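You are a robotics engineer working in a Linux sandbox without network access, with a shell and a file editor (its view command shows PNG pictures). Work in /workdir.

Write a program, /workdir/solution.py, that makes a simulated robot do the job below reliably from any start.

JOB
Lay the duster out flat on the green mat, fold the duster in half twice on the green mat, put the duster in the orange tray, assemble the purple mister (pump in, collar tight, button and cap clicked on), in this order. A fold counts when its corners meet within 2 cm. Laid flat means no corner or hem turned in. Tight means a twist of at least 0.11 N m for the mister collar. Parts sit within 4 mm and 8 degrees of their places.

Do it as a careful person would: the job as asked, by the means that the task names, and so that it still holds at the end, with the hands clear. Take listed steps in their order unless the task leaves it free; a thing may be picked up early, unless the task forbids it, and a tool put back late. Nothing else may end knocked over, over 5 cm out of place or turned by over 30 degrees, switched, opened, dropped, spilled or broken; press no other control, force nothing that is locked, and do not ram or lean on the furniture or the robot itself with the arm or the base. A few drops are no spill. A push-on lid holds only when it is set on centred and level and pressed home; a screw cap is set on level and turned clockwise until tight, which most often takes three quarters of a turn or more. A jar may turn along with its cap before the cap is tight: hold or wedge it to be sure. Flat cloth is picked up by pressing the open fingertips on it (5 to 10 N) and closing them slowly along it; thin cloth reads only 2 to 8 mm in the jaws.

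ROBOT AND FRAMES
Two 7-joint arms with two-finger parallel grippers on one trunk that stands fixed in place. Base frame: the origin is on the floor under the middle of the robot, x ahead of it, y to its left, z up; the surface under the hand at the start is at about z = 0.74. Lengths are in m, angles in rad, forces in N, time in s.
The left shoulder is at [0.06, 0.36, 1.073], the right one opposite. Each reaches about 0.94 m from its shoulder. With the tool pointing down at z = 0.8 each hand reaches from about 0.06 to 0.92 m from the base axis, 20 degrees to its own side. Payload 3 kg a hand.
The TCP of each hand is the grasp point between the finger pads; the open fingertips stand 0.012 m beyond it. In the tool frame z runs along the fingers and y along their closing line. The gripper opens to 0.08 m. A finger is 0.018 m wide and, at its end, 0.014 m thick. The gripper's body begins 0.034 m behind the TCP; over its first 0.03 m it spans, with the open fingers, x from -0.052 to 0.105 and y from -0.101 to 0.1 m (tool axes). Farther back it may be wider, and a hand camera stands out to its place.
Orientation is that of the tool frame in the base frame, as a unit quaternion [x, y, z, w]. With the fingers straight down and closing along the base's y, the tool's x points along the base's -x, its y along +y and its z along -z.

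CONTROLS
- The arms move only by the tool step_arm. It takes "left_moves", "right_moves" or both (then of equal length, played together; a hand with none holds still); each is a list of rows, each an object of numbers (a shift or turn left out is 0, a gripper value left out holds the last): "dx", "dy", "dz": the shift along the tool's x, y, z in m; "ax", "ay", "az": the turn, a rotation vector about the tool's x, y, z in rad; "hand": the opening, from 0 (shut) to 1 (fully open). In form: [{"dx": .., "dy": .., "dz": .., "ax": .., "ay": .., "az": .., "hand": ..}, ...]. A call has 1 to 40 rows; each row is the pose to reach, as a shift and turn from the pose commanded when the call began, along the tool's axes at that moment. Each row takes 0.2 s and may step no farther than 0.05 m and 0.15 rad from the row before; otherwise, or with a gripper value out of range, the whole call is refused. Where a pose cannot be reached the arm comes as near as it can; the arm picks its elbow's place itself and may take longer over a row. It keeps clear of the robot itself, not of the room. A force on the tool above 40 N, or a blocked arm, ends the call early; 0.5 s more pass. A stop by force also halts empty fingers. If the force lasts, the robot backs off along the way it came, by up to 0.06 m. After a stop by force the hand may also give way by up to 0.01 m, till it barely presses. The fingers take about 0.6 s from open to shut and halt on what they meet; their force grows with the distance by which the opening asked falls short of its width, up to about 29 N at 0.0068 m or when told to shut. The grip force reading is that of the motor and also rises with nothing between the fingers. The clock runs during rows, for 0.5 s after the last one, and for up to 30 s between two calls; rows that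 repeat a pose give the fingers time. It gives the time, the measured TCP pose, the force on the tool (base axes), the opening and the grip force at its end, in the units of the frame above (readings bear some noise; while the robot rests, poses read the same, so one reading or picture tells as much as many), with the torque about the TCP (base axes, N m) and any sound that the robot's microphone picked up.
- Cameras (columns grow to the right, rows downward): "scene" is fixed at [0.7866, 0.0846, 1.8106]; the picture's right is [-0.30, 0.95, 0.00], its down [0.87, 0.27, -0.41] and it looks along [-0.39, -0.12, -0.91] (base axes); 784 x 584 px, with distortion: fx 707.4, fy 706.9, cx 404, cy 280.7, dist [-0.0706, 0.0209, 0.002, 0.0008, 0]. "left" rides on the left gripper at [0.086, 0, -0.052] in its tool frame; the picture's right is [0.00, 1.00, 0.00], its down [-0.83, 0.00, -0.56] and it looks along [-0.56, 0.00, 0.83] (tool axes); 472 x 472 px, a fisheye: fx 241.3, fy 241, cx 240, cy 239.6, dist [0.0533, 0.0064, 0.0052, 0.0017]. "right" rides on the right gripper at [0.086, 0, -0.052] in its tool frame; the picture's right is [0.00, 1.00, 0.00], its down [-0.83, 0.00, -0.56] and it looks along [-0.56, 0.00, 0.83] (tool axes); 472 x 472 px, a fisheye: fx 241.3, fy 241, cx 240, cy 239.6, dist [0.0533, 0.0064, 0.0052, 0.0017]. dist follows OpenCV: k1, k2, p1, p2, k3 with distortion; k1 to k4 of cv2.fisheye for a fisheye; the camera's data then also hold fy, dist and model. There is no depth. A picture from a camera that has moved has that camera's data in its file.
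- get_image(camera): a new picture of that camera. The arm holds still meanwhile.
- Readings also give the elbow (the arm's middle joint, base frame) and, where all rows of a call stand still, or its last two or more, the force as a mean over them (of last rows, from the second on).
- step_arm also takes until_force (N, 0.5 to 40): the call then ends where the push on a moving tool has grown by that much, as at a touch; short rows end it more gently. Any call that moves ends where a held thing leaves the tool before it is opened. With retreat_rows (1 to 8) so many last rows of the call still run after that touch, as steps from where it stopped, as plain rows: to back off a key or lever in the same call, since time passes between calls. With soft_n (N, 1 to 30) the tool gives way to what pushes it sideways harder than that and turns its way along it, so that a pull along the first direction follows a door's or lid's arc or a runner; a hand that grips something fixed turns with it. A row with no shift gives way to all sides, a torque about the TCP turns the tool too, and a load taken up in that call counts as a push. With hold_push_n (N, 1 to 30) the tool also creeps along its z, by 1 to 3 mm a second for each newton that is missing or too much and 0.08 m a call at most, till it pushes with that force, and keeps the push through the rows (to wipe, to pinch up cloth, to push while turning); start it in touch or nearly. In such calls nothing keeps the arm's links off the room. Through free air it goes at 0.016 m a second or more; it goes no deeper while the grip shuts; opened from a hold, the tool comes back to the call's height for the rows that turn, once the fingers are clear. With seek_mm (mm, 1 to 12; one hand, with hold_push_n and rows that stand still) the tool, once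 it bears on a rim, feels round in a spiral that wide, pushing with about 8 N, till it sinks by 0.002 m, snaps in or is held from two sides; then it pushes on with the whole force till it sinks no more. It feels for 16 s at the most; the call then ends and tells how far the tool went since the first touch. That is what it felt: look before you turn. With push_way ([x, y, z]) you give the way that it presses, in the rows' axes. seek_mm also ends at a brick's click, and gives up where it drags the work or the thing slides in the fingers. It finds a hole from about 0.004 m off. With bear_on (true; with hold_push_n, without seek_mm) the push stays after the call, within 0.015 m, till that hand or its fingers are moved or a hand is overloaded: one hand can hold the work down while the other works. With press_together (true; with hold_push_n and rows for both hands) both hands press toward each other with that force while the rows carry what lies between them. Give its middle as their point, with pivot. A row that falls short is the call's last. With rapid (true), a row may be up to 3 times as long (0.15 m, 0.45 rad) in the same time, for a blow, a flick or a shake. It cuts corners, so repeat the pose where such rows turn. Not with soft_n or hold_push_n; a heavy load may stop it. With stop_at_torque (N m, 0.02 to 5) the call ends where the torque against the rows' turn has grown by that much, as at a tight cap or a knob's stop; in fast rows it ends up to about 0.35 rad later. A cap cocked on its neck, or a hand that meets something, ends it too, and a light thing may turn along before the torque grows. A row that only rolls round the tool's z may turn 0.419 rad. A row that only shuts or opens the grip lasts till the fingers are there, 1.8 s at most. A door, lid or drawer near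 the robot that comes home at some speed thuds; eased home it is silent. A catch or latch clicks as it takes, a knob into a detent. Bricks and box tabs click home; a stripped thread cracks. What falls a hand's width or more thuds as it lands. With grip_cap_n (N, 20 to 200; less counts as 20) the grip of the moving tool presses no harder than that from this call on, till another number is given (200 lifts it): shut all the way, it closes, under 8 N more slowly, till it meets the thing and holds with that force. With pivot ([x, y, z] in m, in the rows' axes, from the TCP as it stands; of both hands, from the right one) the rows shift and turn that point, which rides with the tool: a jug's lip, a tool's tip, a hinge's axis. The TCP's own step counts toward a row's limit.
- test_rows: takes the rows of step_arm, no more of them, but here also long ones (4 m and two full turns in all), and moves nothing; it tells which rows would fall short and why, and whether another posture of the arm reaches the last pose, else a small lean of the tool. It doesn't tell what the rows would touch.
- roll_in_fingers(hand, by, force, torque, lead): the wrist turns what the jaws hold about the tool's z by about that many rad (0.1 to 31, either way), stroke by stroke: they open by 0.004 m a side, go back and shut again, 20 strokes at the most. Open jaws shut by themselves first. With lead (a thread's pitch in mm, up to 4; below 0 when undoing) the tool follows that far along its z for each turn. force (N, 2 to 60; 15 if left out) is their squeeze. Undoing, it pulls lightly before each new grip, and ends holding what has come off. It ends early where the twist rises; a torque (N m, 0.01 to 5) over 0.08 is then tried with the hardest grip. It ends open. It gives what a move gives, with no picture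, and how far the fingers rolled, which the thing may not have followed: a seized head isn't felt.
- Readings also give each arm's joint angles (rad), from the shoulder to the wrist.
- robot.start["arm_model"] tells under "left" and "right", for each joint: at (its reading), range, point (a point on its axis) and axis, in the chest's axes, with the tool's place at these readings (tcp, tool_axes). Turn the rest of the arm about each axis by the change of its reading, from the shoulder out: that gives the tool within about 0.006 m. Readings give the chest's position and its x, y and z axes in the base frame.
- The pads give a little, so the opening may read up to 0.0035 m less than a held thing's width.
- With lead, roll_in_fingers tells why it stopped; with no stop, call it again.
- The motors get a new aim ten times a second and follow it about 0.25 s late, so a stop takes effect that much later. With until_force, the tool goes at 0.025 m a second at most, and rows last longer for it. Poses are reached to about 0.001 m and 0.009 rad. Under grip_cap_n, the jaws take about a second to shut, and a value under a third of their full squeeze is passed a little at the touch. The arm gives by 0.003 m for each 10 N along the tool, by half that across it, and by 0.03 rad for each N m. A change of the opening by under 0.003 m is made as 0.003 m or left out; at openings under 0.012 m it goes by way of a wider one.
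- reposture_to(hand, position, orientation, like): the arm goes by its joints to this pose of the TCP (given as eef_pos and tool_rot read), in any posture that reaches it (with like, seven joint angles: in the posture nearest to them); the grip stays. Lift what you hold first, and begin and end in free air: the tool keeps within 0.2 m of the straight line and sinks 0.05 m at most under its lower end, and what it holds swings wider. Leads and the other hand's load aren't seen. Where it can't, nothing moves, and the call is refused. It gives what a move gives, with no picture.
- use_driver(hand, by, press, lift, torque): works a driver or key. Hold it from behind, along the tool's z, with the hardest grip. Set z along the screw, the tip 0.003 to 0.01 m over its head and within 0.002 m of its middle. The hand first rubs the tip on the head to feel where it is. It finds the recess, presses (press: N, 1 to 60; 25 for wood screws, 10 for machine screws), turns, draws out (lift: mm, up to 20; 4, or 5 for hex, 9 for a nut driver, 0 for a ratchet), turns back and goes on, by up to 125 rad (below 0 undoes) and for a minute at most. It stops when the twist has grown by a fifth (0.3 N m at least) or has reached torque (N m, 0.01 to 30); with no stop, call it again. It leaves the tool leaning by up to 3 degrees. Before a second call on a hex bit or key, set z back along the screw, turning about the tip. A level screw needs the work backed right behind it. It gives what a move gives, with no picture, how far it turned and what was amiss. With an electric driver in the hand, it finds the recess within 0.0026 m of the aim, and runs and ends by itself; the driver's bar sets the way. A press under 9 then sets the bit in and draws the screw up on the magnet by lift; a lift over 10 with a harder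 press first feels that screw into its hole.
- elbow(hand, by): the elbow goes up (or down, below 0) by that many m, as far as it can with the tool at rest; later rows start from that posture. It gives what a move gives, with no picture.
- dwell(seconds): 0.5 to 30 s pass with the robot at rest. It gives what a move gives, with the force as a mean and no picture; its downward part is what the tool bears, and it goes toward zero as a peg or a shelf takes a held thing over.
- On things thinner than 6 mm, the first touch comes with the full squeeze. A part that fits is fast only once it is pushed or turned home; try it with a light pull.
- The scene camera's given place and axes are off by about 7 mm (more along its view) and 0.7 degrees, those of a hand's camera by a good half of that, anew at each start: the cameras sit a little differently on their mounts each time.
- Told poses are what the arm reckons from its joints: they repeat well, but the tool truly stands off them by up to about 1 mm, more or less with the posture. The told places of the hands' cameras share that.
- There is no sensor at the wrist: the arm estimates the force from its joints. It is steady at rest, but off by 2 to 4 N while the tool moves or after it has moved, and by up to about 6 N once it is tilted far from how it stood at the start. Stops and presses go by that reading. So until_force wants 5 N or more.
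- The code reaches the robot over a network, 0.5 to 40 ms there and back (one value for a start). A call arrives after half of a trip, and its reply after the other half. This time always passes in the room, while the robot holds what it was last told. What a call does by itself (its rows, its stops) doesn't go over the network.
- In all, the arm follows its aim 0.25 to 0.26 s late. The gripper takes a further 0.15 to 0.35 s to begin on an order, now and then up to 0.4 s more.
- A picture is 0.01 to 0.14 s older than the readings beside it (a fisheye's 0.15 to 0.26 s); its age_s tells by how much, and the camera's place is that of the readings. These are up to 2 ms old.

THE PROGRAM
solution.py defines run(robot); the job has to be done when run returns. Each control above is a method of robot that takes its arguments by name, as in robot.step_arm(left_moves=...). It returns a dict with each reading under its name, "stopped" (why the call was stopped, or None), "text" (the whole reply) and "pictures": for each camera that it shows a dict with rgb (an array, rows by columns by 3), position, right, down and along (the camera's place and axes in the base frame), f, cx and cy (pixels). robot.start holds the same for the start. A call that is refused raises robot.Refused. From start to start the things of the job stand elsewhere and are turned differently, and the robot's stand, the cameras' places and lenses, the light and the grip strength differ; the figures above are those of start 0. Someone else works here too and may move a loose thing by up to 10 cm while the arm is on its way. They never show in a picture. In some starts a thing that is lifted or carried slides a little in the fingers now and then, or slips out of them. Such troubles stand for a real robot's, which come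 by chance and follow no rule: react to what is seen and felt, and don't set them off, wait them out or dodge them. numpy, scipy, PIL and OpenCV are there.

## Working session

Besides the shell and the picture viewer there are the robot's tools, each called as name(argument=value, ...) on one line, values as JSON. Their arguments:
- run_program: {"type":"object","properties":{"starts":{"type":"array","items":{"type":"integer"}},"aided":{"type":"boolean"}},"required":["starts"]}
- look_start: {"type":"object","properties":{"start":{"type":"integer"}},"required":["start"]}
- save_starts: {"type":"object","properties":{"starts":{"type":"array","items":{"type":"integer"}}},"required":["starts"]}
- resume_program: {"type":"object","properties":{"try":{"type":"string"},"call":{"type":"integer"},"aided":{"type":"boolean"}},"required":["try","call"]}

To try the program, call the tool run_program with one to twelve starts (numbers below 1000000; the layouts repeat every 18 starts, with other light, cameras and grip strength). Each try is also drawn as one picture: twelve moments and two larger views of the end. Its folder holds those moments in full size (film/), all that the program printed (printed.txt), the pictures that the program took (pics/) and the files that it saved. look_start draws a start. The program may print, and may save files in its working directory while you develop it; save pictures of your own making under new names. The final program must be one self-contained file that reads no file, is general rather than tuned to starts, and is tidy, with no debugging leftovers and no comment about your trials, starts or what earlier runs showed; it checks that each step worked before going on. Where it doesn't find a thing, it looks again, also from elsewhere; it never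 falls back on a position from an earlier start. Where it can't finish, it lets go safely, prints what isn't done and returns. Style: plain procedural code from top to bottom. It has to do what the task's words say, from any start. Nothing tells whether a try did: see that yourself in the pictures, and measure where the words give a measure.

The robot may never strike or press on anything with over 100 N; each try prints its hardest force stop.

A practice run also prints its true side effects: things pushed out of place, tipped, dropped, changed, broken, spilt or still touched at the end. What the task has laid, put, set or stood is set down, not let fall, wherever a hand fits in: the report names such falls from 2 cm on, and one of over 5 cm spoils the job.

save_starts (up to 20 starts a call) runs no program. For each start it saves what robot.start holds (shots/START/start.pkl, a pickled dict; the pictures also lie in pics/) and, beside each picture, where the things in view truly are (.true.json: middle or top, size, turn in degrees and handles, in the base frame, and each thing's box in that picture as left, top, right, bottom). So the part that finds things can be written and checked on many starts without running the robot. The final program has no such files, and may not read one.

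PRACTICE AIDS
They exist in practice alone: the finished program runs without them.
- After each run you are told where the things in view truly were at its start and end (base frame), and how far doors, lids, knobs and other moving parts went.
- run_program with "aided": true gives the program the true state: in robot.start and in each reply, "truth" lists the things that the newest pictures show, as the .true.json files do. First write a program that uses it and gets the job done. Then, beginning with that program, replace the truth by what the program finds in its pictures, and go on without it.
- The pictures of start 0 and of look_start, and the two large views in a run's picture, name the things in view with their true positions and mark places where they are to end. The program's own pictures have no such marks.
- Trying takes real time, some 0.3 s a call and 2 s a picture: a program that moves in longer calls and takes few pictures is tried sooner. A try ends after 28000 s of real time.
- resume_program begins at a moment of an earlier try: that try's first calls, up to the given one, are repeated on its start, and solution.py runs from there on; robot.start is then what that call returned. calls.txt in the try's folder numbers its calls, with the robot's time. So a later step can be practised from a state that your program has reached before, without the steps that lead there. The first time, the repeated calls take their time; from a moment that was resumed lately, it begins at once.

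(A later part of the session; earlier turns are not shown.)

run_program(starts=[36,38,40,41,42,43,46,47,49,50,51,53], aided=true)

```text
start 36: the program ran to its end; ended at 977 s after 736 calls; force stops 0; side effects: none; picture: runs/090_start36/film.png
truly, at the start (base frame, m): duster middle [0.553, 0.104, 0.759], its own corners [[0.503, 0.028, 0.744], [0.453, 0.104, 0.749], [0.626, 0.138, 0.744], [0.663, 0.053, 0.745]], 32% lying open; green mat top [0.525, 0.068, 0.743], turned 90.0 degrees; duster tray top [0.64, -0.265, 0.744], turned -94.0 degrees; mister pump middle [0.459, -0.335, 0.817], turned -90.0 degrees; mister collar middle [0.368, -0.254, 0.76], turned -96.0 degrees; spray button middle [0.353, -0.185, 0.756], turned -23.0 degrees; mister cap middle [0.404, -0.337, 0.762], turned -43.0 degrees; mister bottle middle [0.44, -0.188, 0.81], turned -90.0 degrees; salt pot middle [0.455, -0.425, 0.767], turned 90.0 degrees; mister board middle [0.425, -0.25, 0.786], turned -90.0 degrees; turmeric pot middle [0.375, -0.425, 0.767], turned 90.0 degrees; coriander pot middle [0.535, -0.425, 0.767], turned 90.0 degrees; pepper pot middle [0.455, -0.507, 0.767], turned 90.0 degrees; cardamom pot middle [0.375, -0.507, 0.767], turned 90.0 degrees; cumin pot middle [0.615, -0.425, 0.767], turned 90.0 degrees; chilli pot middle [0.535, -0.507, 0.767], turned 90.0 degrees
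truly, at the end (base frame, m): duster middle [0.553, 0.104, 0.759], its own corners [[0.503, 0.028, 0.744], [0.453, 0.104, 0.75], [0.626, 0.138, 0.744], [0.663, 0.053, 0.745]], 32% lying open; green mat top [0.525, 0.068, 0.743], turned 90.0 degrees; duster tray top [0.64, -0.265, 0.744], turned -94.0 degrees; mister pump middle [0.443, -0.188, 0.83], turned -59.0 degrees; mister collar middle [0.443, -0.188, 0.872], turned -70.0 degrees; spray button middle [0.443, -0.188, 0.899], turned -69.0 degrees; mister cap middle [0.552, 0.0, 0.757], turned 180.0 degrees; turmeric pot middle [0.375, -0.425, 0.767], turned 90.0 degrees; mister bottle middle [0.443, -0.188, 0.81], turned -52.0 degrees; salt pot middle [0.455, -0.425, 0.767], turned 90.0 degrees; brown carton back bottom flap middle [0.396, 0.52, 0.751], turned to 0.0 degrees (shut 90.0, open 0.0); brown carton right bottom flap middle [0.4, 0.49, 0.744], turned to -0.0 degrees (shut 90.0, open 0.0); brown carton back wall middle [0.485, 0.52, 0.751], turned to 178.0 degrees (shut 90.0, open 0.0); mister board middle [0.427, -0.25, 0.786], turned -91.0 degrees; brown carton right wall middle [0.485, 0.49, 0.744], turned to 2.0 degrees (shut 90.0, open 0.0); coriander pot middle [0.535, -0.425, 0.767], turned 90.0 degrees
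truly, parts that move: brown carton back bottom flap turns from 90 (shut) to 0 (open) degrees: 0 at the start, 0 to 0 on the way, 0 at the end; brown carton right bottom flap turns from 90 (shut) to 0 (open) degrees: -0 at the start, -0 to -0 on the way, -0 at the end; brown carton back wall turns from 90 (shut) to 0 (open) degrees: 178 at the start, 178 to 178 on the way, 178 at the end; brown carton right wall turns from 90 (shut) to 0 (open) degrees: 2 at the start, 2 to 2 on the way, 2 at the end; brown carton back top flap turns from 90 (shut) to 0 (open) degrees: 0 at the start, 0 to 0 on the way, 0 at the end; brown carton front bottom flap turns from 90 (shut) to 0 (open) degrees: 0 at the start, 0 to 0 on the way, 0 at the end; brown carton left bottom flap turns from 90 (shut) to 0 (open) degrees: 0 at the start, 0 to 0 on the way, 0 at the end; brown carton right top flap turns from 90 (shut) to 0 (open) degrees: -0 at the start, -0 to -0 on the way, -0 at the end

start 38: the program ran to its end; ended at 1268 s after 844 calls; force stops 6, the hardest at 40 N; side effects: none; picture: runs/090_start38/film.png
truly, at the start (base frame, m): duster middle [0.567, 0.147, 0.767], its own corners [[0.52, 0.11, 0.744], [0.502, 0.176, 0.754], [0.664, 0.186, 0.744], [0.619, 0.108, 0.744]], 21% lying open; green mat top [0.575, 0.118, 0.743], turned 90.0 degrees; duster tray top [0.727, -0.222, 0.744], turned -92.0 degrees; mister pump middle [0.509, -0.285, 0.817], turned -90.0 degrees; mister collar middle [0.417, -0.316, 0.757], turned -159.0 degrees; spray button middle [0.37, -0.204, 0.748], turned 92.0 degrees; mister cap middle [0.373, -0.128, 0.754], turned 116.0 degrees; turmeric pot middle [0.425, -0.375, 0.767], turned 90.0 degrees; salt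 pot middle [0.505, -0.375, 0.767], turned 90.0 degrees; mister bottle middle [0.49, -0.138, 0.81], turned -90.0 degrees; cardamom pot middle [0.425, -0.457, 0.767], turned 90.0 degrees; mister board middle [0.475, -0.2, 0.786], turned -90.0 degrees; coriander pot middle [0.585, -0.375, 0.767], turned 90.0 degrees; pepper pot middle [0.505, -0.457, 0.767], turned 90.0 degrees; blue tape gun middle [0.568, 0.384, 0.769], turned 0.0 degrees; chilli pot middle [0.585, -0.457, 0.767], turned 90.0 degrees
truly, at the end (base frame, m): duster middle [0.568, 0.158, 0.749], its own corners [[0.647, 0.297, 0.751], [0.63, 0.033, 0.744], [0.457, 0.144, 0.753], [0.442, 0.263, 0.754]], 60% lying open; green mat top [0.575, 0.118, 0.743], turned 90.0 degrees; duster tray top [0.727, -0.222, 0.744], turned -92.0 degrees; mister pump middle [0.492, -0.136, 0.83], turned -166.0 degrees; mister collar middle [0.492, -0.136, 0.872], turned 85.0 degrees; spray button middle [0.492, -0.136, 0.899], turned 85.0 degrees; mister cap middle [0.492, -0.136, 0.896], turned -67.0 degrees; turmeric pot middle [0.425, -0.375, 0.767], turned 90.0 degrees; brown carton back bottom flap middle [0.446, 0.57, 0.751], turned to 0.0 degrees (shut 90.0, open 0.0); mister bottle middle [0.492, -0.136, 0.81], turned -179.0 degrees; salt pot middle [0.505, -0.375, 0.767], turned 90.0 degrees; brown carton right bottom flap middle [0.45, 0.54, 0.744], turned to -0.0 degrees (shut 90.0, open 0.0); cardamom pot middle [0.425, -0.457, 0.767], turned 90.0 degrees; mister board middle [0.476, -0.198, 0.786], turned -90.0 degrees; brown carton back wall middle [0.535, 0.57, 0.751], turned to 178.0 degrees (shut 90.0, open 0.0); brown carton right wall middle [0.535, 0.54, 0.744], turned to 2.0 degrees (shut 90.0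, open 0.0)
truly, parts that move: brown carton back bottom flap turns from 90 (shut) to 0 (open) degrees: 0 at the start, 0 to 0 on the way, 0 at the end; brown carton right bottom flap turns from 90 (shut) to 0 (open) degrees: -0 at the start, -0 to -0 on the way, -0 at the end; brown carton back wall turns from 90 (shut) to 0 (open) degrees: 178 at the start, 178 to 178 on the way, 178 at the end; brown carton right wall turns from 90 (shut) to 0 (open) degrees: 2 at the start, 2 to 2 on the way, 2 at the end; brown carton front bottom flap turns from 90 (shut) to 0 (open) degrees: 0 at the start, 0 to 0 on the way, 0 at the end; brown carton back top flap turns from 90 (shut) to 0 (open) degrees: 0 at the start, 0 to 0 on the way, 0 at the end; brown carton left bottom flap turns from 90 (shut) to 0 (open) degrees: 0 at the start, 0 to 0 on the way, 0 at the end; brown carton left wall turns from 90 (shut) to 0 (open) degrees: 2 at the start, 2 to 2 on the way, 2 at the end

start 40: the program ran to its end; ended at 1812 s after 1292 calls; force stops 9, the hardest at 40 N; side effects: none; picture: runs/090_start40/film.png
truly, at the start (base frame, m): duster middle [0.556, 0.173, 0.759], its own corners [[0.519, 0.115, 0.744], [0.468, 0.176, 0.766], [0.619, 0.248, 0.744], [0.623, 0.082, 0.744]], 27% lying open; green mat top [0.525, 0.168, 0.743], turned 90.0 degrees; duster tray top [0.637, -0.164, 0.744], turned -96.0 degrees; mister pump middle [0.459, -0.235, 0.817], turned -90.0 degrees; mister collar middle [0.393, -0.263, 0.758], turned -137.0 degrees; spray button middle [0.385, -0.188, 0.756], turned -134.0 degrees; mister cap middle [0.359, -0.114, 0.762], turned -37.0 degrees; salt pot middle [0.455, -0.325, 0.767], turned 90.0 degrees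; coriander pot middle [0.535, -0.325, 0.767], turned 90.0 degrees; mister bottle middle [0.44, -0.088, 0.81], turned -90.0 degrees; turmeric pot middle [0.375, -0.325, 0.767], turned 90.0 degrees; pepper pot middle [0.455, -0.407, 0.767], turned 90.0 degrees; mister board middle [0.425, -0.15, 0.786], turned -90.0 degrees; cumin pot middle [0.615, -0.325, 0.767], turned 90.0 degrees; chilli pot middle [0.535, -0.407, 0.767], turned 90.0 degrees; cardamom pot middle [0.375, -0.407, 0.767], turned 90.0 degrees
truly, at the end (base frame, m): duster middle [0.553, 0.242, 0.752], its own corners [[0.446, 0.283, 0.787], [0.626, 0.303, 0.767], [0.589, 0.062, 0.752], [0.57, 0.329, 0.764]], 31% lying open; green mat top [0.525, 0.168, 0.743], turned 90.0 degrees; duster tray top [0.637, -0.164, 0.744], turned -96.0 degrees; mister pump middle [0.441, -0.087, 0.83], turned -111.0 degrees; mister collar middle [0.441, -0.086, 0.872], turned -179.0 degrees; spray button middle [0.441, -0.087, 0.899], turned -128.0 degrees; mister cap middle [0.549, 0.096, 0.758], turned -44.0 degrees; turmeric pot middle [0.375, -0.325, 0.767], turned 90.0 degrees; mister bottle middle [0.441, -0.086, 0.81], turned -121.0 degrees; salt pot middle [0.455, -0.325, 0.767], turned 90.0 degrees; brown carton back bottom flap middle [0.396, 0.62, 0.751], turned to 0.0 degrees (shut 90.0, open 0.0); brown carton right bottom flap middle [0.4, 0.59, 0.744], turned to -0.0 degrees (shut 90.0, open 0.0); brown carton back wall middle [0.485, 0.62, 0.751], turned to 178.0 degrees (shut 90.0, open 0.0); brown carton right wall middle [0.485, 0.59, 0.744], turned to 2.0 degrees (shut 90.0, open 0.0); mister board middle [0.426, -0.149, 0.786], turned -90.0 degrees; coriander pot middle [0.535, -0.325, 0.767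], turned 90.0 degrees
truly, parts that move: brown carton back bottom flap turns from 90 (shut) to 0 (open) degrees: 0 at the start, 0 to 0 on the way, 0 at the end; brown carton right bottom flap turns from 90 (shut) to 0 (open) degrees: -0 at the start, -0 to -0 on the way, -0 at the end; brown carton back wall turns from 90 (shut) to 0 (open) degrees: 178 at the start, 178 to 178 on the way, 178 at the end; brown carton right wall turns from 90 (shut) to 0 (open) degrees: 2 at the start, 2 to 2 on the way, 2 at the end; brown carton back top flap turns from 90 (shut) to 0 (open) degrees: 0 at the start, 0 to 0 on the way, 0 at the end; brown carton right top flap turns from 90 (shut) to 0 (open) degrees: -0 at the start, -0 to -0 on the way, -0 at the end; brown carton front bottom flap turns from 90 (shut) to 0 (open) degrees: 0 at the start, 0 to 0 on the way, 0 at the end

start 41: the program ran to its end; ended at 1208 s after 841 calls; force stops 19, the hardest at 40 N; side effects: none; picture: runs/090_start41/film.png
truly, at the start (base frame, m): duster middle [0.615, 0.101, 0.766], its own corners [[0.557, 0.053, 0.744], [0.547, 0.132, 0.763], [0.7, 0.117, 0.744], [0.647, 0.074, 0.745]], 20% lying open; green mat top [0.575, 0.168, 0.743], turned 90.0 degrees; duster tray top [0.732, -0.153, 0.744], turned -79.0 degrees; mister pump middle [0.509, -0.235, 0.817], turned -90.0 degrees; mister collar middle [0.44, -0.191, 0.76], turned -100.0 degrees; spray button middle [0.373, -0.264, 0.748], turned -21.0 degrees; mister cap middle [0.406, -0.108, 0.762], turned -100.0 degrees; coriander pot middle [0.585, -0.325, 0.767], turned 90.0 degrees; cumin pot middle [0.665, -0.325, 0.767], turned 90.0 degrees; spice spoon middle [0.736, -0.33, 0.779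], turned -90.0 degrees; salt pot middle [0.505, -0.325, 0.767], turned 90.0 degrees; chilli pot middle [0.585, -0.407, 0.767], turned 90.0 degrees; spice spoon middle [0.736, -0.4, 0.779], turned -90.0 degrees; pepper pot middle [0.505, -0.407, 0.767], turned 90.0 degrees; blue tape gun middle [0.568, 0.434, 0.769], turned 0.0 degrees; turmeric pot middle [0.425, -0.325, 0.767], turned 90.0 degrees
truly, at the end (base frame, m): duster middle [0.576, 0.211, 0.761], its own corners [[0.634, 0.16, 0.748], [0.496, 0.166, 0.765], [0.499, 0.143, 0.787], [0.644, 0.202, 0.752]], 20% lying open; green mat top [0.575, 0.168, 0.743], turned 90.0 degrees; duster tray top [0.732, -0.153, 0.744], turned -79.0 degrees; mister pump middle [0.492, -0.086, 0.83], turned -30.0 degrees; mister collar middle [0.492, -0.086, 0.872], turned -60.0 degrees; spray button middle [0.492, -0.086, 0.899], turned -13.0 degrees; mister cap middle [0.492, -0.086, 0.896], turned 70.0 degrees; turmeric pot middle [0.425, -0.325, 0.767], turned 90.0 degrees; brown carton back bottom flap middle [0.446, 0.62, 0.751], turned to 0.0 degrees (shut 90.0, open 0.0); mister bottle middle [0.492, -0.086, 0.81], turned -40.0 degrees; salt pot middle [0.505, -0.325, 0.767], turned 90.0 degrees; brown carton right bottom flap middle [0.45, 0.59, 0.744], turned to -0.0 degrees (shut 90.0, open 0.0); cardamom pot middle [0.425, -0.407, 0.767], turned 90.0 degrees; mister board middle [0.476, -0.149, 0.786], turned -90.0 degrees; brown carton back wall middle [0.535, 0.62, 0.751], turned to 178.0 degrees (shut 90.0, open 0.0); brown carton right wall middle [0.535, 0.59, 0.744], turned to 2.0 degrees (shut 90.0, open 0.0)
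truly, parts that move: brown carton back bottom flap turns from 90 (shut) to 0 (open) degrees: 0 at the start, 0 to 0 on the way, 0 at the end; brown carton right bottom flap turns from 90 (shut) to 0 (open) degrees: -0 at the start, -0 to -0 on the way, -0 at the end; brown carton back wall turns from 90 (shut) to 0 (open) degrees: 178 at the start, 178 to 178 on the way, 178 at the end; brown carton right wall turns from 90 (shut) to 0 (open) degrees: 2 at the start, 2 to 2 on the way, 2 at the end; brown carton front bottom flap turns from 90 (shut) to 0 (open) degrees: 0 at the start, 0 to 0 on the way, 0 at the end; brown carton left bottom flap turns from 90 (shut) to 0 (open) degrees: 0 at the start, 0 to 0 on the way, 0 at the end; brown carton back top flap turns from 90 (shut) to 0 (open) degrees: 0 at the start, 0 to 0 on the way, 0 at the end; brown carton left wall turns from 90 (shut) to 0 (open) degrees: 2 at the start, 2 to 2 on the way, 2 at the end

start 42: the program ran to its end; ended at 1746 s after 1183 calls; force stops 38, the hardest at 42 N; side effects: sx rest was pushed out of place; sx cumin was pushed out of place; picture: runs/090_start42/film.png
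truly, at the start (base frame, m): duster middle [0.496, 0.126, 0.764], its own corners [[0.473, 0.079, 0.744], [0.434, 0.136, 0.754], [0.575, 0.151, 0.744], [0.564, 0.084, 0.745]], 19% lying open; green mat top [0.475, 0.068, 0.743], turned 90.0 degrees; duster tray top [0.623, -0.262, 0.744], turned -93.0 degrees; mister pump middle [0.409, -0.335, 0.817], turned -90.0 degrees; mister collar middle [0.35, -0.326, 0.76], turned -174.0 degrees; spray button middle [0.4, -0.274, 0.756], turned 136.0 degrees; mister cap middle [0.334, -0.216, 0.762], turned 87.0 degrees; spice spoon middle [0.636, -0.43, 0.779], turned -90.0 degrees; cumin pot middle [0.565, -0.425, 0.767], turned 90.0 degrees; coriander pot middle [0.485, -0.425, 0.767], turned 90.0 degrees; spice spoon middle [0.636, -0.5, 0.779], turned -90.0 degrees; chilli pot middle [0.485, -0.507, 0.767], turned 90.0 degrees; salt pot middle [0.405, -0.425, 0.767], turned 90.0 degrees; pepper pot middle [0.405, -0.507, 0.767], turned 90.0 degrees; spoon rest middle [0.635, -0.465, 0.753], turned -90.0 degrees; turmeric pot middle [0.325, -0.425, 0.767], turned 90.0 degrees
truly, at the end (base frame, m): duster middle [0.527, 0.075, 0.751], its own corners [[0.491, 0.04, 0.744], [0.55, -0.084, 0.744], [0.375, 0.115, 0.751], [0.561, 0.216, 0.746]], 47% lying open; green mat top [0.475, 0.068, 0.743], turned 90.0 degrees; duster tray top [0.678, -0.367, 0.744], turned -69.0 degrees; mister collar middle [0.391, -0.188, 0.872], turned -130.0 degrees; spray button middle [0.391, -0.188, 0.899], turned 136.0 degrees; mister cap middle [0.549, -0.001, 0.76], turned -2.0 degrees; mister bottle middle [0.391, -0.188, 0.81], turned -35.0 degrees; salt pot middle [0.405, -0.425, 0.767], turned 90.0 degrees; turmeric pot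 middle [0.325, -0.425, 0.767], turned 90.0 degrees; brown carton back wall middle [0.435, 0.52, 0.751], turned to 178.0 degrees (shut 90.0, open 0.0); coriander pot middle [0.485, -0.425, 0.767], turned 90.0 degrees; brown carton back bottom flap middle [0.346, 0.52, 0.751], turned to 0.0 degrees (shut 90.0, open 0.0); brown carton right wall middle [0.435, 0.49, 0.744], turned to 2.0 degrees (shut 90.0, open 0.0); brown carton right bottom flap middle [0.35, 0.49, 0.744], turned to -0.0 degrees (shut 90.0, open 0.0); mister board middle [0.375, -0.25, 0.786], turned -90.0 degrees; pepper pot middle [0.405, -0.507, 0.767], turned 90.0 degrees
truly, parts that move: brown carton back wall turns from 90 (shut) to 0 (open) degrees: 178 at the start, 178 to 178 on the way, 178 at the end; brown carton back bottom flap turns from 90 (shut) to 0 (open) degrees: 0 at the start, 0 to 0 on the way, 0 at the end; brown carton right wall turns from 90 (shut) to 0 (open) degrees: 2 at the start, 2 to 2 on the way, 2 at the end; brown carton right bottom flap turns from 90 (shut) to 0 (open) degrees: -0 at the start, -0 to -0 on the way, -0 at the end; brown carton back top flap turns from 90 (shut) to 0 (open) degrees: 0 at the start, 0 to 0 on the way, 0 at the end; brown carton front bottom flap turns from 90 (shut) to 0 (open) degrees: 0 at the start, 0 to 0 on the way, 0 at the end; brown carton left wall turns from 90 (shut) to 0 (open) degrees: 2 at the start, 2 to 2 on the way, 2 at the end; brown carton left bottom flap turns from 90 (shut) to 0 (open) degrees: 0 at the start, 0 to 0 on the way, 0 at the end

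start 43: the program ran to its end; ended at 1739 s after 1233 calls; force stops 34, the hardest at 40 N; side effects: none; picture: runs/090_start43/film.png
truly, at the start (base frame, m): duster middle [0.544, 0.169, 0.76], its own corners [[0.49, 0.158, 0.746], [0.475, 0.221, 0.771], [0.642, 0.183, 0.744], [0.598, 0.095, 0.745]], 26% lying open; green mat top [0.525, 0.218, 0.743], turned 90.0 degrees; duster tray top [0.679, -0.107, 0.744], turned -81.0 degrees; mister pump middle [0.459, -0.185, 0.817], turned -90.0 degrees; mister collar middle [0.441, -0.114, 0.76], turned -69.0 degrees; spray button middle [0.326, -0.041, 0.748], turned -82.0 degrees; mister cap middle [0.494, -0.114, 0.762], turned -152.0 degrees; mister bottle middle [0.44, -0.038, 0.81], turned -90.0 degrees; coriander pot middle [0.535, -0.275, 0.767], turned 90.0 degrees; mister board middle [0.425, -0.1, 0.786], turned -90.0 degrees; salt pot middle [0.455, -0.275, 0.767], turned 90.0 degrees; cumin pot middle [0.615, -0.275, 0.767], turned 90.0 degrees; turmeric pot middle [0.375, -0.275, 0.767], turned 90.0 degrees; spice spoon middle [0.686, -0.28, 0.779], turned -90.0 degrees; orange tray middle [0.679, -0.107, 0.757], turned -81.0 degrees; chilli pot middle [0.535, -0.357, 0.767], turned 90.0 degrees
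truly, at the end (base frame, m): duster middle [0.513, 0.252, 0.758], its own corners [[0.442, 0.183, 0.748], [0.463, 0.194, 0.747], [0.483, 0.173, 0.748], [0.571, 0.174, 0.745]], 24% lying open; green mat top [0.525, 0.218, 0.743], turned 90.0 degrees; duster tray top [0.679, -0.107, 0.744], turned -81.0 degrees; mister pump middle [0.44, -0.037, 0.83], turned -21.0 degrees; mister collar middle [0.44, -0.038, 0.872], turned -27.0 degrees; spray button middle [0.44, -0.037, 0.899], turned -75.0 degrees; mister cap middle [0.55, 0.147, 0.758], turned 0.0 degrees; turmeric pot middle [0.375, -0.275, 0.767], turned 90.0 degrees; mister bottle middle [0.44, -0.038, 0.81], turned -29.0 degrees; salt pot middle [0.455, -0.275, 0.767], turned 90.0 degrees; brown carton back bottom flap middle [0.396, 0.67, 0.751], turned to 0.0 degrees (shut 90.0, open 0.0); brown carton right bottom flap middle [0.4, 0.64, 0.744], turned to -0.0 degrees (shut 90.0, open 0.0); brown carton back wall middle [0.485, 0.67, 0.751], turned to 178.0 degrees (shut 90.0, open 0.0); mister board middle [0.425, -0.099, 0.786], turned -90.0 degrees; brown carton right wall middle [0.485, 0.64, 0.744], turned to 2.0 degrees (shut 90.0, open 0.0); coriander pot middle [0.535, -0.275, 0.767], turned 90.0 degrees
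truly, parts that move: brown carton back bottom flap turns from 90 (shut) to 0 (open) degrees: 0 at the start, 0 to 0 on the way, 0 at the end; brown carton right bottom flap turns from 90 (shut) to 0 (open) degrees: -0 at the start, -0 to -0 on the way, -0 at the end; brown carton back wall turns from 90 (shut) to 0 (open) degrees: 178 at the start, 178 to 178 on the way, 178 at the end; brown carton right wall turns from 90 (shut) to 0 (open) degrees: 2 at the start, 2 to 2 on the way, 2 at the end; brown carton back top flap turns from 90 (shut) to 0 (open) degrees: 0 at the start, 0 to 0 on the way, 0 at the end; brown carton right top flap turns from 90 (shut) to 0 (open) degrees: -0 at the start, -0 to -0 on the way, -0 at the end; brown carton front bottom flap turns from 90 (shut) to 0 (open) degrees: 0 at the start, 0 to 0 on the way, 0 at the end

start 46: the program ran to its end; ended at 1328 s after 877 calls; force stops 1, the hardest at 40 N; side effects: none; picture: runs/090_start46/film.png
truly, at the start (base frame, m): duster middle [0.635, 0.169, 0.762], its own corners [[0.618, 0.105, 0.744], [0.552, 0.165, 0.764], [0.706, 0.226, 0.744], [0.696, 0.092, 0.744]], 24% lying open; green mat top [0.625, 0.168, 0.743], turned 90.0 degrees; duster tray top [0.742, -0.175, 0.744], turned -91.0 degrees; mister pump middle [0.559, -0.235, 0.817], turned -90.0 degrees; mister collar middle [0.459, -0.232, 0.76], turned 168.0 degrees; spray button middle [0.49, -0.187, 0.756], turned 165.0 degrees; mister cap middle [0.458, -0.07, 0.762], turned -25.0 degrees; mister bottle middle [0.54, -0.088, 0.81], turned -90.0 degrees; mister board middle [0.525, -0.15, 0.786], turned -90.0 degrees; turmeric pot middle [0.475, -0.325, 0.767], turned 90.0 degrees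; salt pot middle [0.555, -0.325, 0.767], turned 90.0 degrees; coriander pot middle [0.635, -0.325, 0.767], turned 90.0 degrees; cardamom pot middle [0.475, -0.407, 0.767], turned 90.0 degrees; pepper pot middle [0.555, -0.407, 0.767], turned 90.0 degrees; cumin pot middle [0.715, -0.325, 0.767], turned 90.0 degrees; orange tray middle [0.742, -0.175, 0.757], turned -91.0 degrees
truly, at the end (base frame, m): duster middle [0.608, 0.189, 0.749], its own corners [[0.697, 0.314, 0.765], [0.688, 0.098, 0.76], [0.467, 0.062, 0.744], [0.503, 0.342, 0.748]], 68% lying open; green mat top [0.625, 0.168, 0.743], turned 90.0 degrees; duster tray top [0.742, -0.175, 0.744], turned -91.0 degrees; mister pump middle [0.543, -0.086, 0.83], turned 25.0 degrees; mister collar middle [0.542, -0.086, 0.872], turned -102.0 degrees; spray button middle [0.543, -0.086, 0.899], turned 172.0 degrees; mister cap middle [0.542, -0.086, 0.896], turned 28.0 degrees; turmeric pot middle [0.475, -0.325, 0.767], turned 90.0 degrees; brown carton back bottom flap middle [0.496, 0.62, 0.751], turned to 0.0 degrees (shut 90.0, open 0.0); brown carton right bottom flap middle [0.5, 0.59, 0.744], turned to -0.0 degrees (shut 90.0, open 0.0); mister bottle middle [0.542, -0.086, 0.81], turned 19.0 degrees; salt pot middle [0.555, -0.325, 0.767], turned 90.0 degrees; cardamom pot middle [0.475, -0.407, 0.767], turned 90.0 degrees; mister board middle [0.526, -0.149, 0.786], turned -90.0 degrees; brown carton back wall middle [0.585, 0.62, 0.751], turned to 178.0 degrees (shut 90.0, open 0.0); pepper pot middle [0.555, -0.407, 0.767], turned 90.0 degrees
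truly, parts that move: brown carton back bottom flap turns from 90 (shut) to 0 (open) degrees: 0 at the start, 0 to 0 on the way, 0 at the end; brown carton right bottom flap turns from 90 (shut) to 0 (open) degrees: -0 at the start, -0 to -0 on the way, -0 at the end; brown carton back wall turns from 90 (shut) to 0 (open) degrees: 178 at the start, 178 to 178 on the way, 178 at the end; brown carton right wall turns from 90 (shut) to 0 (open) degrees: 2 at the start, 2 to 2 on the way, 2 at the end; brown carton front bottom flap turns from 90 (shut) to 0 (open) degrees: 0 at the start, 0 to 0 on the way, 0 at the end; brown carton left bottom flap turns from 90 (shut) to 0 (open) degrees: 0 at the start, 0 to 0 on the way, 0 at the end; brown carton back top flap turns from 90 (shut) to 0 (open) degrees: 0 at the start, 0 to 0 on the way, 0 at the end; brown carton left wall turns from 90 (shut) to 0 (open) degrees: 2 at the start, 2 to 2 on the way, 2 at the end

start 47: the program ran to its end; ended at 1721 s after 1177 calls; force stops 2, the hardest at 40 N; side effects: none; picture: runs/090_start47/film.png
truly, at the start (base frame, m): duster middle [0.647, 0.026, 0.759], its own corners [[0.61, -0.032, 0.744], [0.566, 0.022, 0.771], [0.719, 0.072, 0.744], [0.733, -0.04, 0.748]], 26% lying open; green mat top [0.625, 0.068, 0.743], turned 90.0 degrees; duster tray top [0.736, -0.254, 0.744], turned -91.0 degrees; mister pump middle [0.559, -0.335, 0.817], turned -90.0 degrees; mister collar middle [0.589, -0.248, 0.76], turned 13.0 degrees; spray button middle [0.418, -0.172, 0.748], turned -174.0 degrees; mister cap middle [0.508, -0.373, 0.757], turned -98.0 degrees; salt pot middle [0.555, -0.425, 0.767], turned 90.0 degrees; turmeric pot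 middle [0.475, -0.425, 0.767], turned 90.0 degrees; mister bottle middle [0.54, -0.188, 0.81], turned -90.0 degrees; coriander pot middle [0.635, -0.425, 0.767], turned 90.0 degrees; pepper pot middle [0.555, -0.507, 0.767], turned 90.0 degrees; cardamom pot middle [0.475, -0.507, 0.767], turned 90.0 degrees; mister board middle [0.525, -0.25, 0.786], turned -90.0 degrees; chilli pot middle [0.635, -0.507, 0.767], turned 90.0 degrees; cumin pot middle [0.715, -0.425, 0.767], turned 90.0 degrees
truly, at the end (base frame, m): duster middle [0.63, 0.057, 0.749], its own corners [[0.743, 0.221, 0.752], [0.531, 0.12, 0.744], [0.551, -0.023, 0.747], [0.763, -0.007, 0.75]], 67% lying open; green mat top [0.625, 0.068, 0.743], turned 90.0 degrees; duster tray top [0.736, -0.254, 0.744], turned -91.0 degrees; mister pump middle [0.541, -0.187, 0.83], turned 48.0 degrees; mister collar middle [0.542, -0.187, 0.872], turned 143.0 degrees; spray button middle [0.541, -0.187, 0.899], turned 178.0 degrees; mister cap middle [0.551, -0.004, 0.759], turned -1.0 degrees; turmeric pot middle [0.475, -0.425, 0.767], turned 90.0 degrees; brown carton back bottom flap middle [0.496, 0.52, 0.751], turned to 0.0 degrees (shut 90.0, open 0.0); brown carton right bottom flap middle [0.5, 0.49, 0.744], turned to -0.0 degrees (shut 90.0, open 0.0); mister bottle middle [0.542, -0.187, 0.81], turned 56.0 degrees; salt pot middle [0.555, -0.425, 0.767], turned 90.0 degrees; cardamom pot middle [0.475, -0.507, 0.767], turned 90.0 degrees; mister board middle [0.526, -0.249, 0.786], turned -90.0 degrees; brown carton back wall middle [0.585, 0.52, 0.751], turned to 178.0 degrees (shut 90.0, open 0.0); pepper pot middle [0.555, -0.507, 0.767], turned 90.0 degrees
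truly, parts that move: brown carton back bottom flap turns from 90 (shut) to 0 (open) degrees: 0 at the start, 0 to 0 on the way, 0 at the end; brown carton right bottom flap turns from 90 (shut) to 0 (open) degrees: -0 at the start, -0 to -0 on the way, -0 at the end; brown carton back wall turns from 90 (shut) to 0 (open) degrees: 178 at the start, 178 to 178 on the way, 178 at the end; brown carton right wall turns from 90 (shut) to 0 (open) degrees: 2 at the start, 2 to 2 on the way, 2 at the end; brown carton front bottom flap turns from 90 (shut) to 0 (open) degrees: 0 at the start, 0 to 0 on the way, 0 at the end; brown carton left bottom flap turns from 90 (shut) to 0 (open) degrees: 0 at the start, 0 to 0 on the way, 0 at the end; brown carton back top flap turns from 90 (shut) to 0 (open) degrees: 0 at the start, 0 to 0 on the way, 0 at the end

start 49: the program ran to its end; ended at 1168 s after 775 calls; force stops 18, the hardest at 40 N; side effects: none; picture: runs/090_start49/film.png
truly, at the start (base frame, m): duster middle [0.597, 0.2, 0.763], its own corners [[0.551, 0.162, 0.744], [0.524, 0.226, 0.766], [0.673, 0.2, 0.744], [0.639, 0.179, 0.745]], 19% lying open; green mat top [0.575, 0.218, 0.743], turned 90.0 degrees; duster tray top [0.701, -0.115, 0.744], turned -99.0 degrees; mister pump middle [0.509, -0.185, 0.817], turned -90.0 degrees; mister collar middle [0.384, -0.057, 0.752], turned -127.0 degrees; spray button middle [0.562, -0.188, 0.748], turned 91.0 degrees; mister cap middle [0.363, -0.181, 0.754], turned 67.0 degrees; blue tape gun middle [0.569, 0.483, 0.769], turned 0.0 degrees; mister bottle middle [0.49, -0.038, 0.81], turned -90.0 degrees; salt pot middle [0.505, -0.275, 0.767], turned 90.0 degrees; mister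 board middle [0.475, -0.1, 0.786], turned -90.0 degrees; turmeric pot middle [0.425, -0.275, 0.767], turned 90.0 degrees; coriander pot middle [0.585, -0.275, 0.767], turned 90.0 degrees; pepper pot middle [0.505, -0.357, 0.767], turned 90.0 degrees; cumin pot middle [0.665, -0.275, 0.767], turned 90.0 degrees; cardamom pot middle [0.425, -0.357, 0.767], turned 90.0 degrees
truly, at the end (base frame, m): duster middle [0.585, 0.236, 0.746], its own corners [[0.487, 0.375, 0.744], [0.51, 0.093, 0.764], [0.727, 0.093, 0.746], [0.712, 0.389, 0.745]], 77% lying open; green mat top [0.575, 0.218, 0.743], turned 90.0 degrees; duster tray top [0.701, -0.115, 0.744], turned -99.0 degrees; mister pump middle [0.493, -0.036, 0.83], turned -112.0 degrees; mister collar middle [0.492, -0.037, 0.872], turned -161.0 degrees; spray button middle [0.562, -0.188, 0.748], turned 91.0 degrees; mister cap middle [0.363, -0.181, 0.754], turned 67.0 degrees; turmeric pot middle [0.425, -0.275, 0.767], turned 90.0 degrees; brown carton back bottom flap middle [0.446, 0.67, 0.751], turned to 0.0 degrees (shut 90.0, open 0.0); mister bottle middle [0.492, -0.037, 0.81], turned -104.0 degrees; salt pot middle [0.505, -0.275, 0.767], turned 90.0 degrees; brown carton right bottom flap middle [0.45, 0.64, 0.744], turned to -0.0 degrees (shut 90.0, open 0.0); cardamom pot middle [0.425, -0.357, 0.767], turned 90.0 degrees; mister board middle [0.477, -0.098, 0.786], turned -91.0 degrees; brown carton back wall middle [0.535, 0.67, 0.751], turned to 178.0 degrees (shut 90.0, open 0.0); brown carton right wall middle [0.535, 0.64, 0.744], turned to 2.0 degrees (shut 90.0, open 0.0)
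truly, parts that move: brown carton back bottom flap turns from 90 (shut) to 0 (open) degrees: 0 at the start, 0 to 0 on the way, 0 at the end; brown carton right bottom flap turns from 90 (shut) to 0 (open) degrees: -0 at the start, -0 to -0 on the way, -0 at the end; brown carton back wall turns from 90 (shut) to 0 (open) degrees: 178 at the start, 178 to 178 on the way, 178 at the end; brown carton right wall turns from 90 (shut) to 0 (open) degrees: 2 at the start, 2 to 2 on the way, 2 at the end; brown carton front bottom flap turns from 90 (shut) to 0 (open) degrees: 0 at the start, 0 to 0 on the way, 0 at the end; brown carton left bottom flap turns from 90 (shut) to 0 (open) degrees: 0 at the start, 0 to 0 on the way, 0 at the end; brown carton back top flap turns from 90 (shut) to 0 (open) degrees: 0 at the start, 0 to 0 on the way, 0 at the end; brown carton right top flap turns from 90 (shut) to 0 (open) degrees: -0 at the start, -0 to -0 on the way, -0 at the end

start 50: the program ran to its end; ended at 1222 s after 856 calls; force stops 0; side effects: none; picture: runs/090_start50/film.png
truly, at the start (base frame, m): duster middle [0.725, 0.136, 0.764], its own corners [[0.666, 0.111, 0.747], [0.678, 0.19, 0.758], [0.837, 0.152, 0.744], [0.772, 0.101, 0.745]], 22% lying open; green mat top [0.675, 0.118, 0.743], turned 90.0 degrees; duster tray top [0.789, -0.217, 0.744], turned -90.0 degrees; mister pump middle [0.609, -0.285, 0.817], turned -90.0 degrees; mister collar middle [0.458, -0.26, 0.752], turned -27.0 degrees; spray button middle [0.569, -0.3, 0.756], turned -96.0 degrees; mister cap middle [0.53, -0.181, 0.762], turned -118.0 degrees; turmeric pot middle [0.525, -0.375, 0.767], turned 90.0 degrees; mister bottle middle [0.59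, -0.138, 0.81], turned -90.0 degrees; salt pot middle [0.605, -0.375, 0.767], turned 90.0 degrees; cardamom pot middle [0.525, -0.457, 0.767], turned 90.0 degrees; mister board middle [0.575, -0.2, 0.786], turned -90.0 degrees; pepper pot middle [0.605, -0.457, 0.767], turned 90.0 degrees; coriander pot middle [0.685, -0.375, 0.767], turned 90.0 degrees; chilli pot middle [0.685, -0.457, 0.767], turned 90.0 degrees; cumin pot middle [0.765, -0.375, 0.767], turned 90.0 degrees
truly, at the end (base frame, m): duster middle [0.701, 0.16, 0.763], its own corners [[0.775, 0.133, 0.748], [0.717, 0.095, 0.751], [0.596, 0.103, 0.744], [0.639, 0.166, 0.745]], 17% lying open; green mat top [0.675, 0.118, 0.743], turned 90.0 degrees; duster tray top [0.789, -0.217, 0.744], turned -90.0 degrees; mister pump middle [0.591, -0.135, 0.83], turned 19.0 degrees; mister collar middle [0.592, -0.136, 0.872], turned 55.0 degrees; spray button middle [0.591, -0.135, 0.899], turned -104.0 degrees; mister cap middle [0.592, -0.136, 0.896], turned -43.0 degrees; turmeric pot middle [0.525, -0.375, 0.767], turned 90.0 degrees; brown carton back bottom flap middle [0.546, 0.57, 0.751], turned to 0.0 degrees (shut 90.0, open 0.0); brown carton right bottom flap middle [0.55, 0.54, 0.744], turned to -0.0 degrees (shut 90.0, open 0.0); cardamom pot middle [0.525, -0.457, 0.767], turned 90.0 degrees; mister bottle middle [0.592, -0.136, 0.81], turned 9.0 degrees; salt pot middle [0.605, -0.375, 0.767], turned 90.0 degrees; mister board middle [0.576, -0.198, 0.786], turned -90.0 degrees; pepper pot middle [0.605, -0.457, 0.767], turned 90.0 degrees; brown carton back wall middle [0.635, 0.57, 0.751], turned to 178.0 degrees (shut 90.0, open 0.0)
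truly, parts that move: brown carton back bottom flap turns from 90 (shut) to 0 (open) degrees: 0 at the start, 0 to 0 on the way, 0 at the end; brown carton right bottom flap turns from 90 (shut) to 0 (open) degrees: -0 at the start, -0 to -0 on the way, -0 at the end; brown carton back wall turns from 90 (shut) to 0 (open) degrees: 178 at the start, 178 to 178 on the way, 178 at the end; brown carton front bottom flap turns from 90 (shut) to 0 (open) degrees: 0 at the start, 0 to 0 on the way, 0 at the end; brown carton right wall turns from 90 (shut) to 0 (open) degrees: 2 at the start, 2 to 2 on the way, 2 at the end; brown carton left bottom flap turns from 90 (shut) to 0 (open) degrees: 0 at the start, 0 to 0 on the way, 0 at the end; brown carton right top flap turns from 90 (shut) to 0 (open) degrees: -0 at the start, -0 to -0 on the way, -0 at the end; brown carton back top flap turns from 90 (shut) to 0 (open) degrees: 0 at the start, 0 to 0 on the way, 0 at the end

start 51: the program ran to its end; ended at 1158 s after 779 calls; force stops 2, the hardest at 41 N; side effects: ms bottle tipped; sx rest was pushed out of place; sx cumin was pushed out of place; picture: runs/090_start51/film.png
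truly, at the start (base frame, m): duster middle [0.579, -0.021, 0.759], its own corners [[0.546, -0.074, 0.744], [0.495, -0.019, 0.761], [0.651, 0.033, 0.744], [0.644, -0.108, 0.744]], 25% lying open; green mat top [0.575, 0.018, 0.743], turned 90.0 degrees; duster tray top [0.685, -0.3, 0.744], turned -90.0 degrees; mister pump middle [0.509, -0.385, 0.817], turned -90.0 degrees; mister collar middle [0.417, -0.22, 0.76], turned 165.0 degrees; spray button middle [0.57, -0.351, 0.748], turned 91.0 degrees; mister cap middle [0.388, -0.427, 0.755], turned -100.0 degrees; mister bottle middle [0.49, -0.238, 0.81], turned -90.0 degrees; turmeric pot middle [0.425, -0.475, 0.767], turned 90.0 degrees; salt pot middle [0.505, -0.475, 0.767], turned 90.0 degrees; mister board middle [0.475, -0.3, 0.786], turned -90.0 degrees; coriander pot middle [0.585, -0.475, 0.767], turned 90.0 degrees; cardamom pot middle [0.425, -0.557, 0.767], turned 90.0 degrees; pepper pot middle [0.505, -0.557, 0.767], turned 90.0 degrees; chilli pot middle [0.585, -0.557, 0.767], turned 90.0 degrees; cumin pot middle [0.665, -0.475, 0.767], turned 90.0 degrees
truly, at the end (base frame, m): duster middle [0.58, 0.027, 0.745], its own corners [[0.75, 0.149, 0.744], [0.459, 0.19, 0.751], [0.411, -0.085, 0.747], [0.688, -0.127, 0.744]], 97% lying open; green mat top [0.575, 0.018, 0.743], turned 90.0 degrees; duster tray top [0.755, -0.404, 0.744], turned -62.0 degrees; mister pump middle [0.57, -0.307, 0.774], turned 137.0 degrees; mister collar middle [0.541, -0.337, 0.774], turned 137.0 degrees; spray button middle [0.596, -0.348, 0.748], turned 93.0 degrees; mister cap middle [0.388, -0.427, 0.755], turned -100.0 degrees; turmeric pot middle [0.425, -0.475, 0.767], turned 90.0 degrees; brown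 carton back bottom flap middle [0.446, 0.47, 0.751], turned to 0.0 degrees (shut 90.0, open 0.0); salt pot middle [0.505, -0.475, 0.767], turned 90.0 degrees; brown carton right bottom flap middle [0.45, 0.44, 0.744], turned to -0.0 degrees (shut 90.0, open 0.0); cardamom pot middle [0.425, -0.557, 0.767], turned 90.0 degrees; brown carton back wall middle [0.535, 0.47, 0.751], turned to 178.0 degrees (shut 90.0, open 0.0); brown carton right wall middle [0.535, 0.44, 0.744], turned to 2.0 degrees (shut 90.0, open 0.0); pepper pot middle [0.505, -0.557, 0.767], turned 90.0 degrees; mister board middle [0.511, -0.282, 0.786], turned -90.0 degrees
truly, parts that move: brown carton back bottom flap turns from 90 (shut) to 0 (open) degrees: 0 at the start, 0 to 0 on the way, 0 at the end; brown carton right bottom flap turns from 90 (shut) to 0 (open) degrees: -0 at the start, -0 to -0 on the way, -0 at the end; brown carton back wall turns from 90 (shut) to 0 (open) degrees: 178 at the start, 178 to 178 on the way, 178 at the end; brown carton right wall turns from 90 (shut) to 0 (open) degrees: 2 at the start, 2 to 2 on the way, 2 at the end; brown carton front bottom flap turns from 90 (shut) to 0 (open) degrees: 0 at the start, 0 to 0 on the way, 0 at the end; brown carton left bottom flap turns from 90 (shut) to 0 (open) degrees: 0 at the start, 0 to 0 on the way, 0 at the end; brown carton back top flap turns from 90 (shut) to 0 (open) degrees: 0 at the start, 0 to 0 on the way, 0 at the end; brown carton right top flap turns from 90 (shut) to 0 (open) degrees: -0 at the start, -0 to -0 on the way, -0 at the end

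start 53: the program ran to its end; ended at 1746 s after 1207 calls; force stops 1, the hardest at 40 N; side effects: none; picture: runs/090_start53/film.png
truly, at the start (base frame, m): duster middle [0.712, 0.159, 0.763], its own corners [[0.653, 0.123, 0.744], [0.64, 0.203, 0.752], [0.807, 0.166, 0.744], [0.764, 0.104, 0.744]], 25% lying open; green mat top [0.675, 0.168, 0.743], turned 90.0 degrees; duster tray top [0.814, -0.163, 0.744], turned -85.0 degrees; mister pump middle [0.609, -0.235, 0.817], turned -90.0 degrees; mister collar middle [0.52, -0.088, 0.76], turned 137.0 degrees; spray button middle [0.464, -0.234, 0.748], turned 146.0 degrees; mister cap middle [0.551, -0.206, 0.762], turned -91.0 degrees; turmeric pot middle [0.525, -0.325, 0.767], turned 90.0 degrees; salt pot middle [0.605, -0.325, 0.767], turned 90.0 degrees; blue tape gun middle [0.669, 0.433, 0.769], turned 0.0 degrees; cardamom pot middle [0.525, -0.407, 0.767], turned 90.0 degrees; pepper pot middle [0.605, -0.407, 0.767], turned 90.0 degrees; coriander pot middle [0.685, -0.325, 0.767], turned 90.0 degrees; mister bottle middle [0.59, -0.088, 0.81], turned -90.0 degrees; chilli pot middle [0.685, -0.407, 0.767], turned 90.0 degrees; mister board middle [0.575, -0.15, 0.786], turned -90.0 degrees
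truly, at the end (base frame, m): duster middle [0.687, 0.135, 0.763], its own corners [[0.615, 0.183, 0.766], [0.678, 0.175, 0.744], [0.721, 0.213, 0.755], [0.688, 0.128, 0.744]], 25% lying open; green mat top [0.675, 0.168, 0.743], turned 90.0 degrees; duster tray top [0.814, -0.163, 0.744], turned -85.0 degrees; mister pump middle [0.587, -0.086, 0.83], turned -31.0 degrees; mister collar middle [0.587, -0.086, 0.872], turned 170.0 degrees; spray button middle [0.587, -0.086, 0.899], turned 153.0 degrees; mister cap middle [0.574, 0.097, 0.758], turned 1.0 degrees; turmeric pot middle [0.525, -0.325, 0.767], turned 90.0 degrees; brown carton back bottom flap middle [0.546, 0.62, 0.751], turned to 0.0 degrees (shut 90.0, open 0.0); brown carton right bottom flap middle [0.55, 0.59, 0.744], turned to -0.0 degrees (shut 90.0, open 0.0); cardamom pot middle [0.525, -0.407, 0.767], turned 90.0 degrees; mister bottle middle [0.587, -0.086, 0.81], turned -40.0 degrees; salt pot middle [0.605, -0.325, 0.767], turned 90.0 degrees; mister board middle [0.572, -0.148, 0.786], turned -90.0 degrees; pepper pot middle [0.605, -0.407, 0.767], turned 90.0 degrees; brown carton back wall middle [0.635, 0.62, 0.751], turned to 178.0 degrees (shut 90.0, open 0.0)
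truly, parts that move: brown carton back bottom flap turns from 90 (shut) to 0 (open) degrees: 0 at the start, 0 to 0 on the way, 0 at the end; brown carton right bottom flap turns from 90 (shut) to 0 (open) degrees: -0 at the start, -0 to -0 on the way, -0 at the end; brown carton back wall turns from 90 (shut) to 0 (open) degrees: 178 at the start, 178 to 178 on the way, 178 at the end; brown carton right wall turns from 90 (shut) to 0 (open) degrees: 2 at the start, 2 to 2 on the way, 2 at the end; brown carton front bottom flap turns from 90 (shut) to 0 (open) degrees: 0 at the start, 0 to 0 on the way, 0 at the end; brown carton left bottom flap turns from 90 (shut) to 0 (open) degrees: 0 at the start, 0 to 0 on the way, 0 at the end; brown carton right top flap turns from 90 (shut) to 0 (open) degrees: -0 at the start, -0 to -0 on the way, -0 at the end; brown carton back top flap turns from 90 (shut) to 0 (open) degrees: 0 at the start, 0 to 0 on the way, 0 at the end
```

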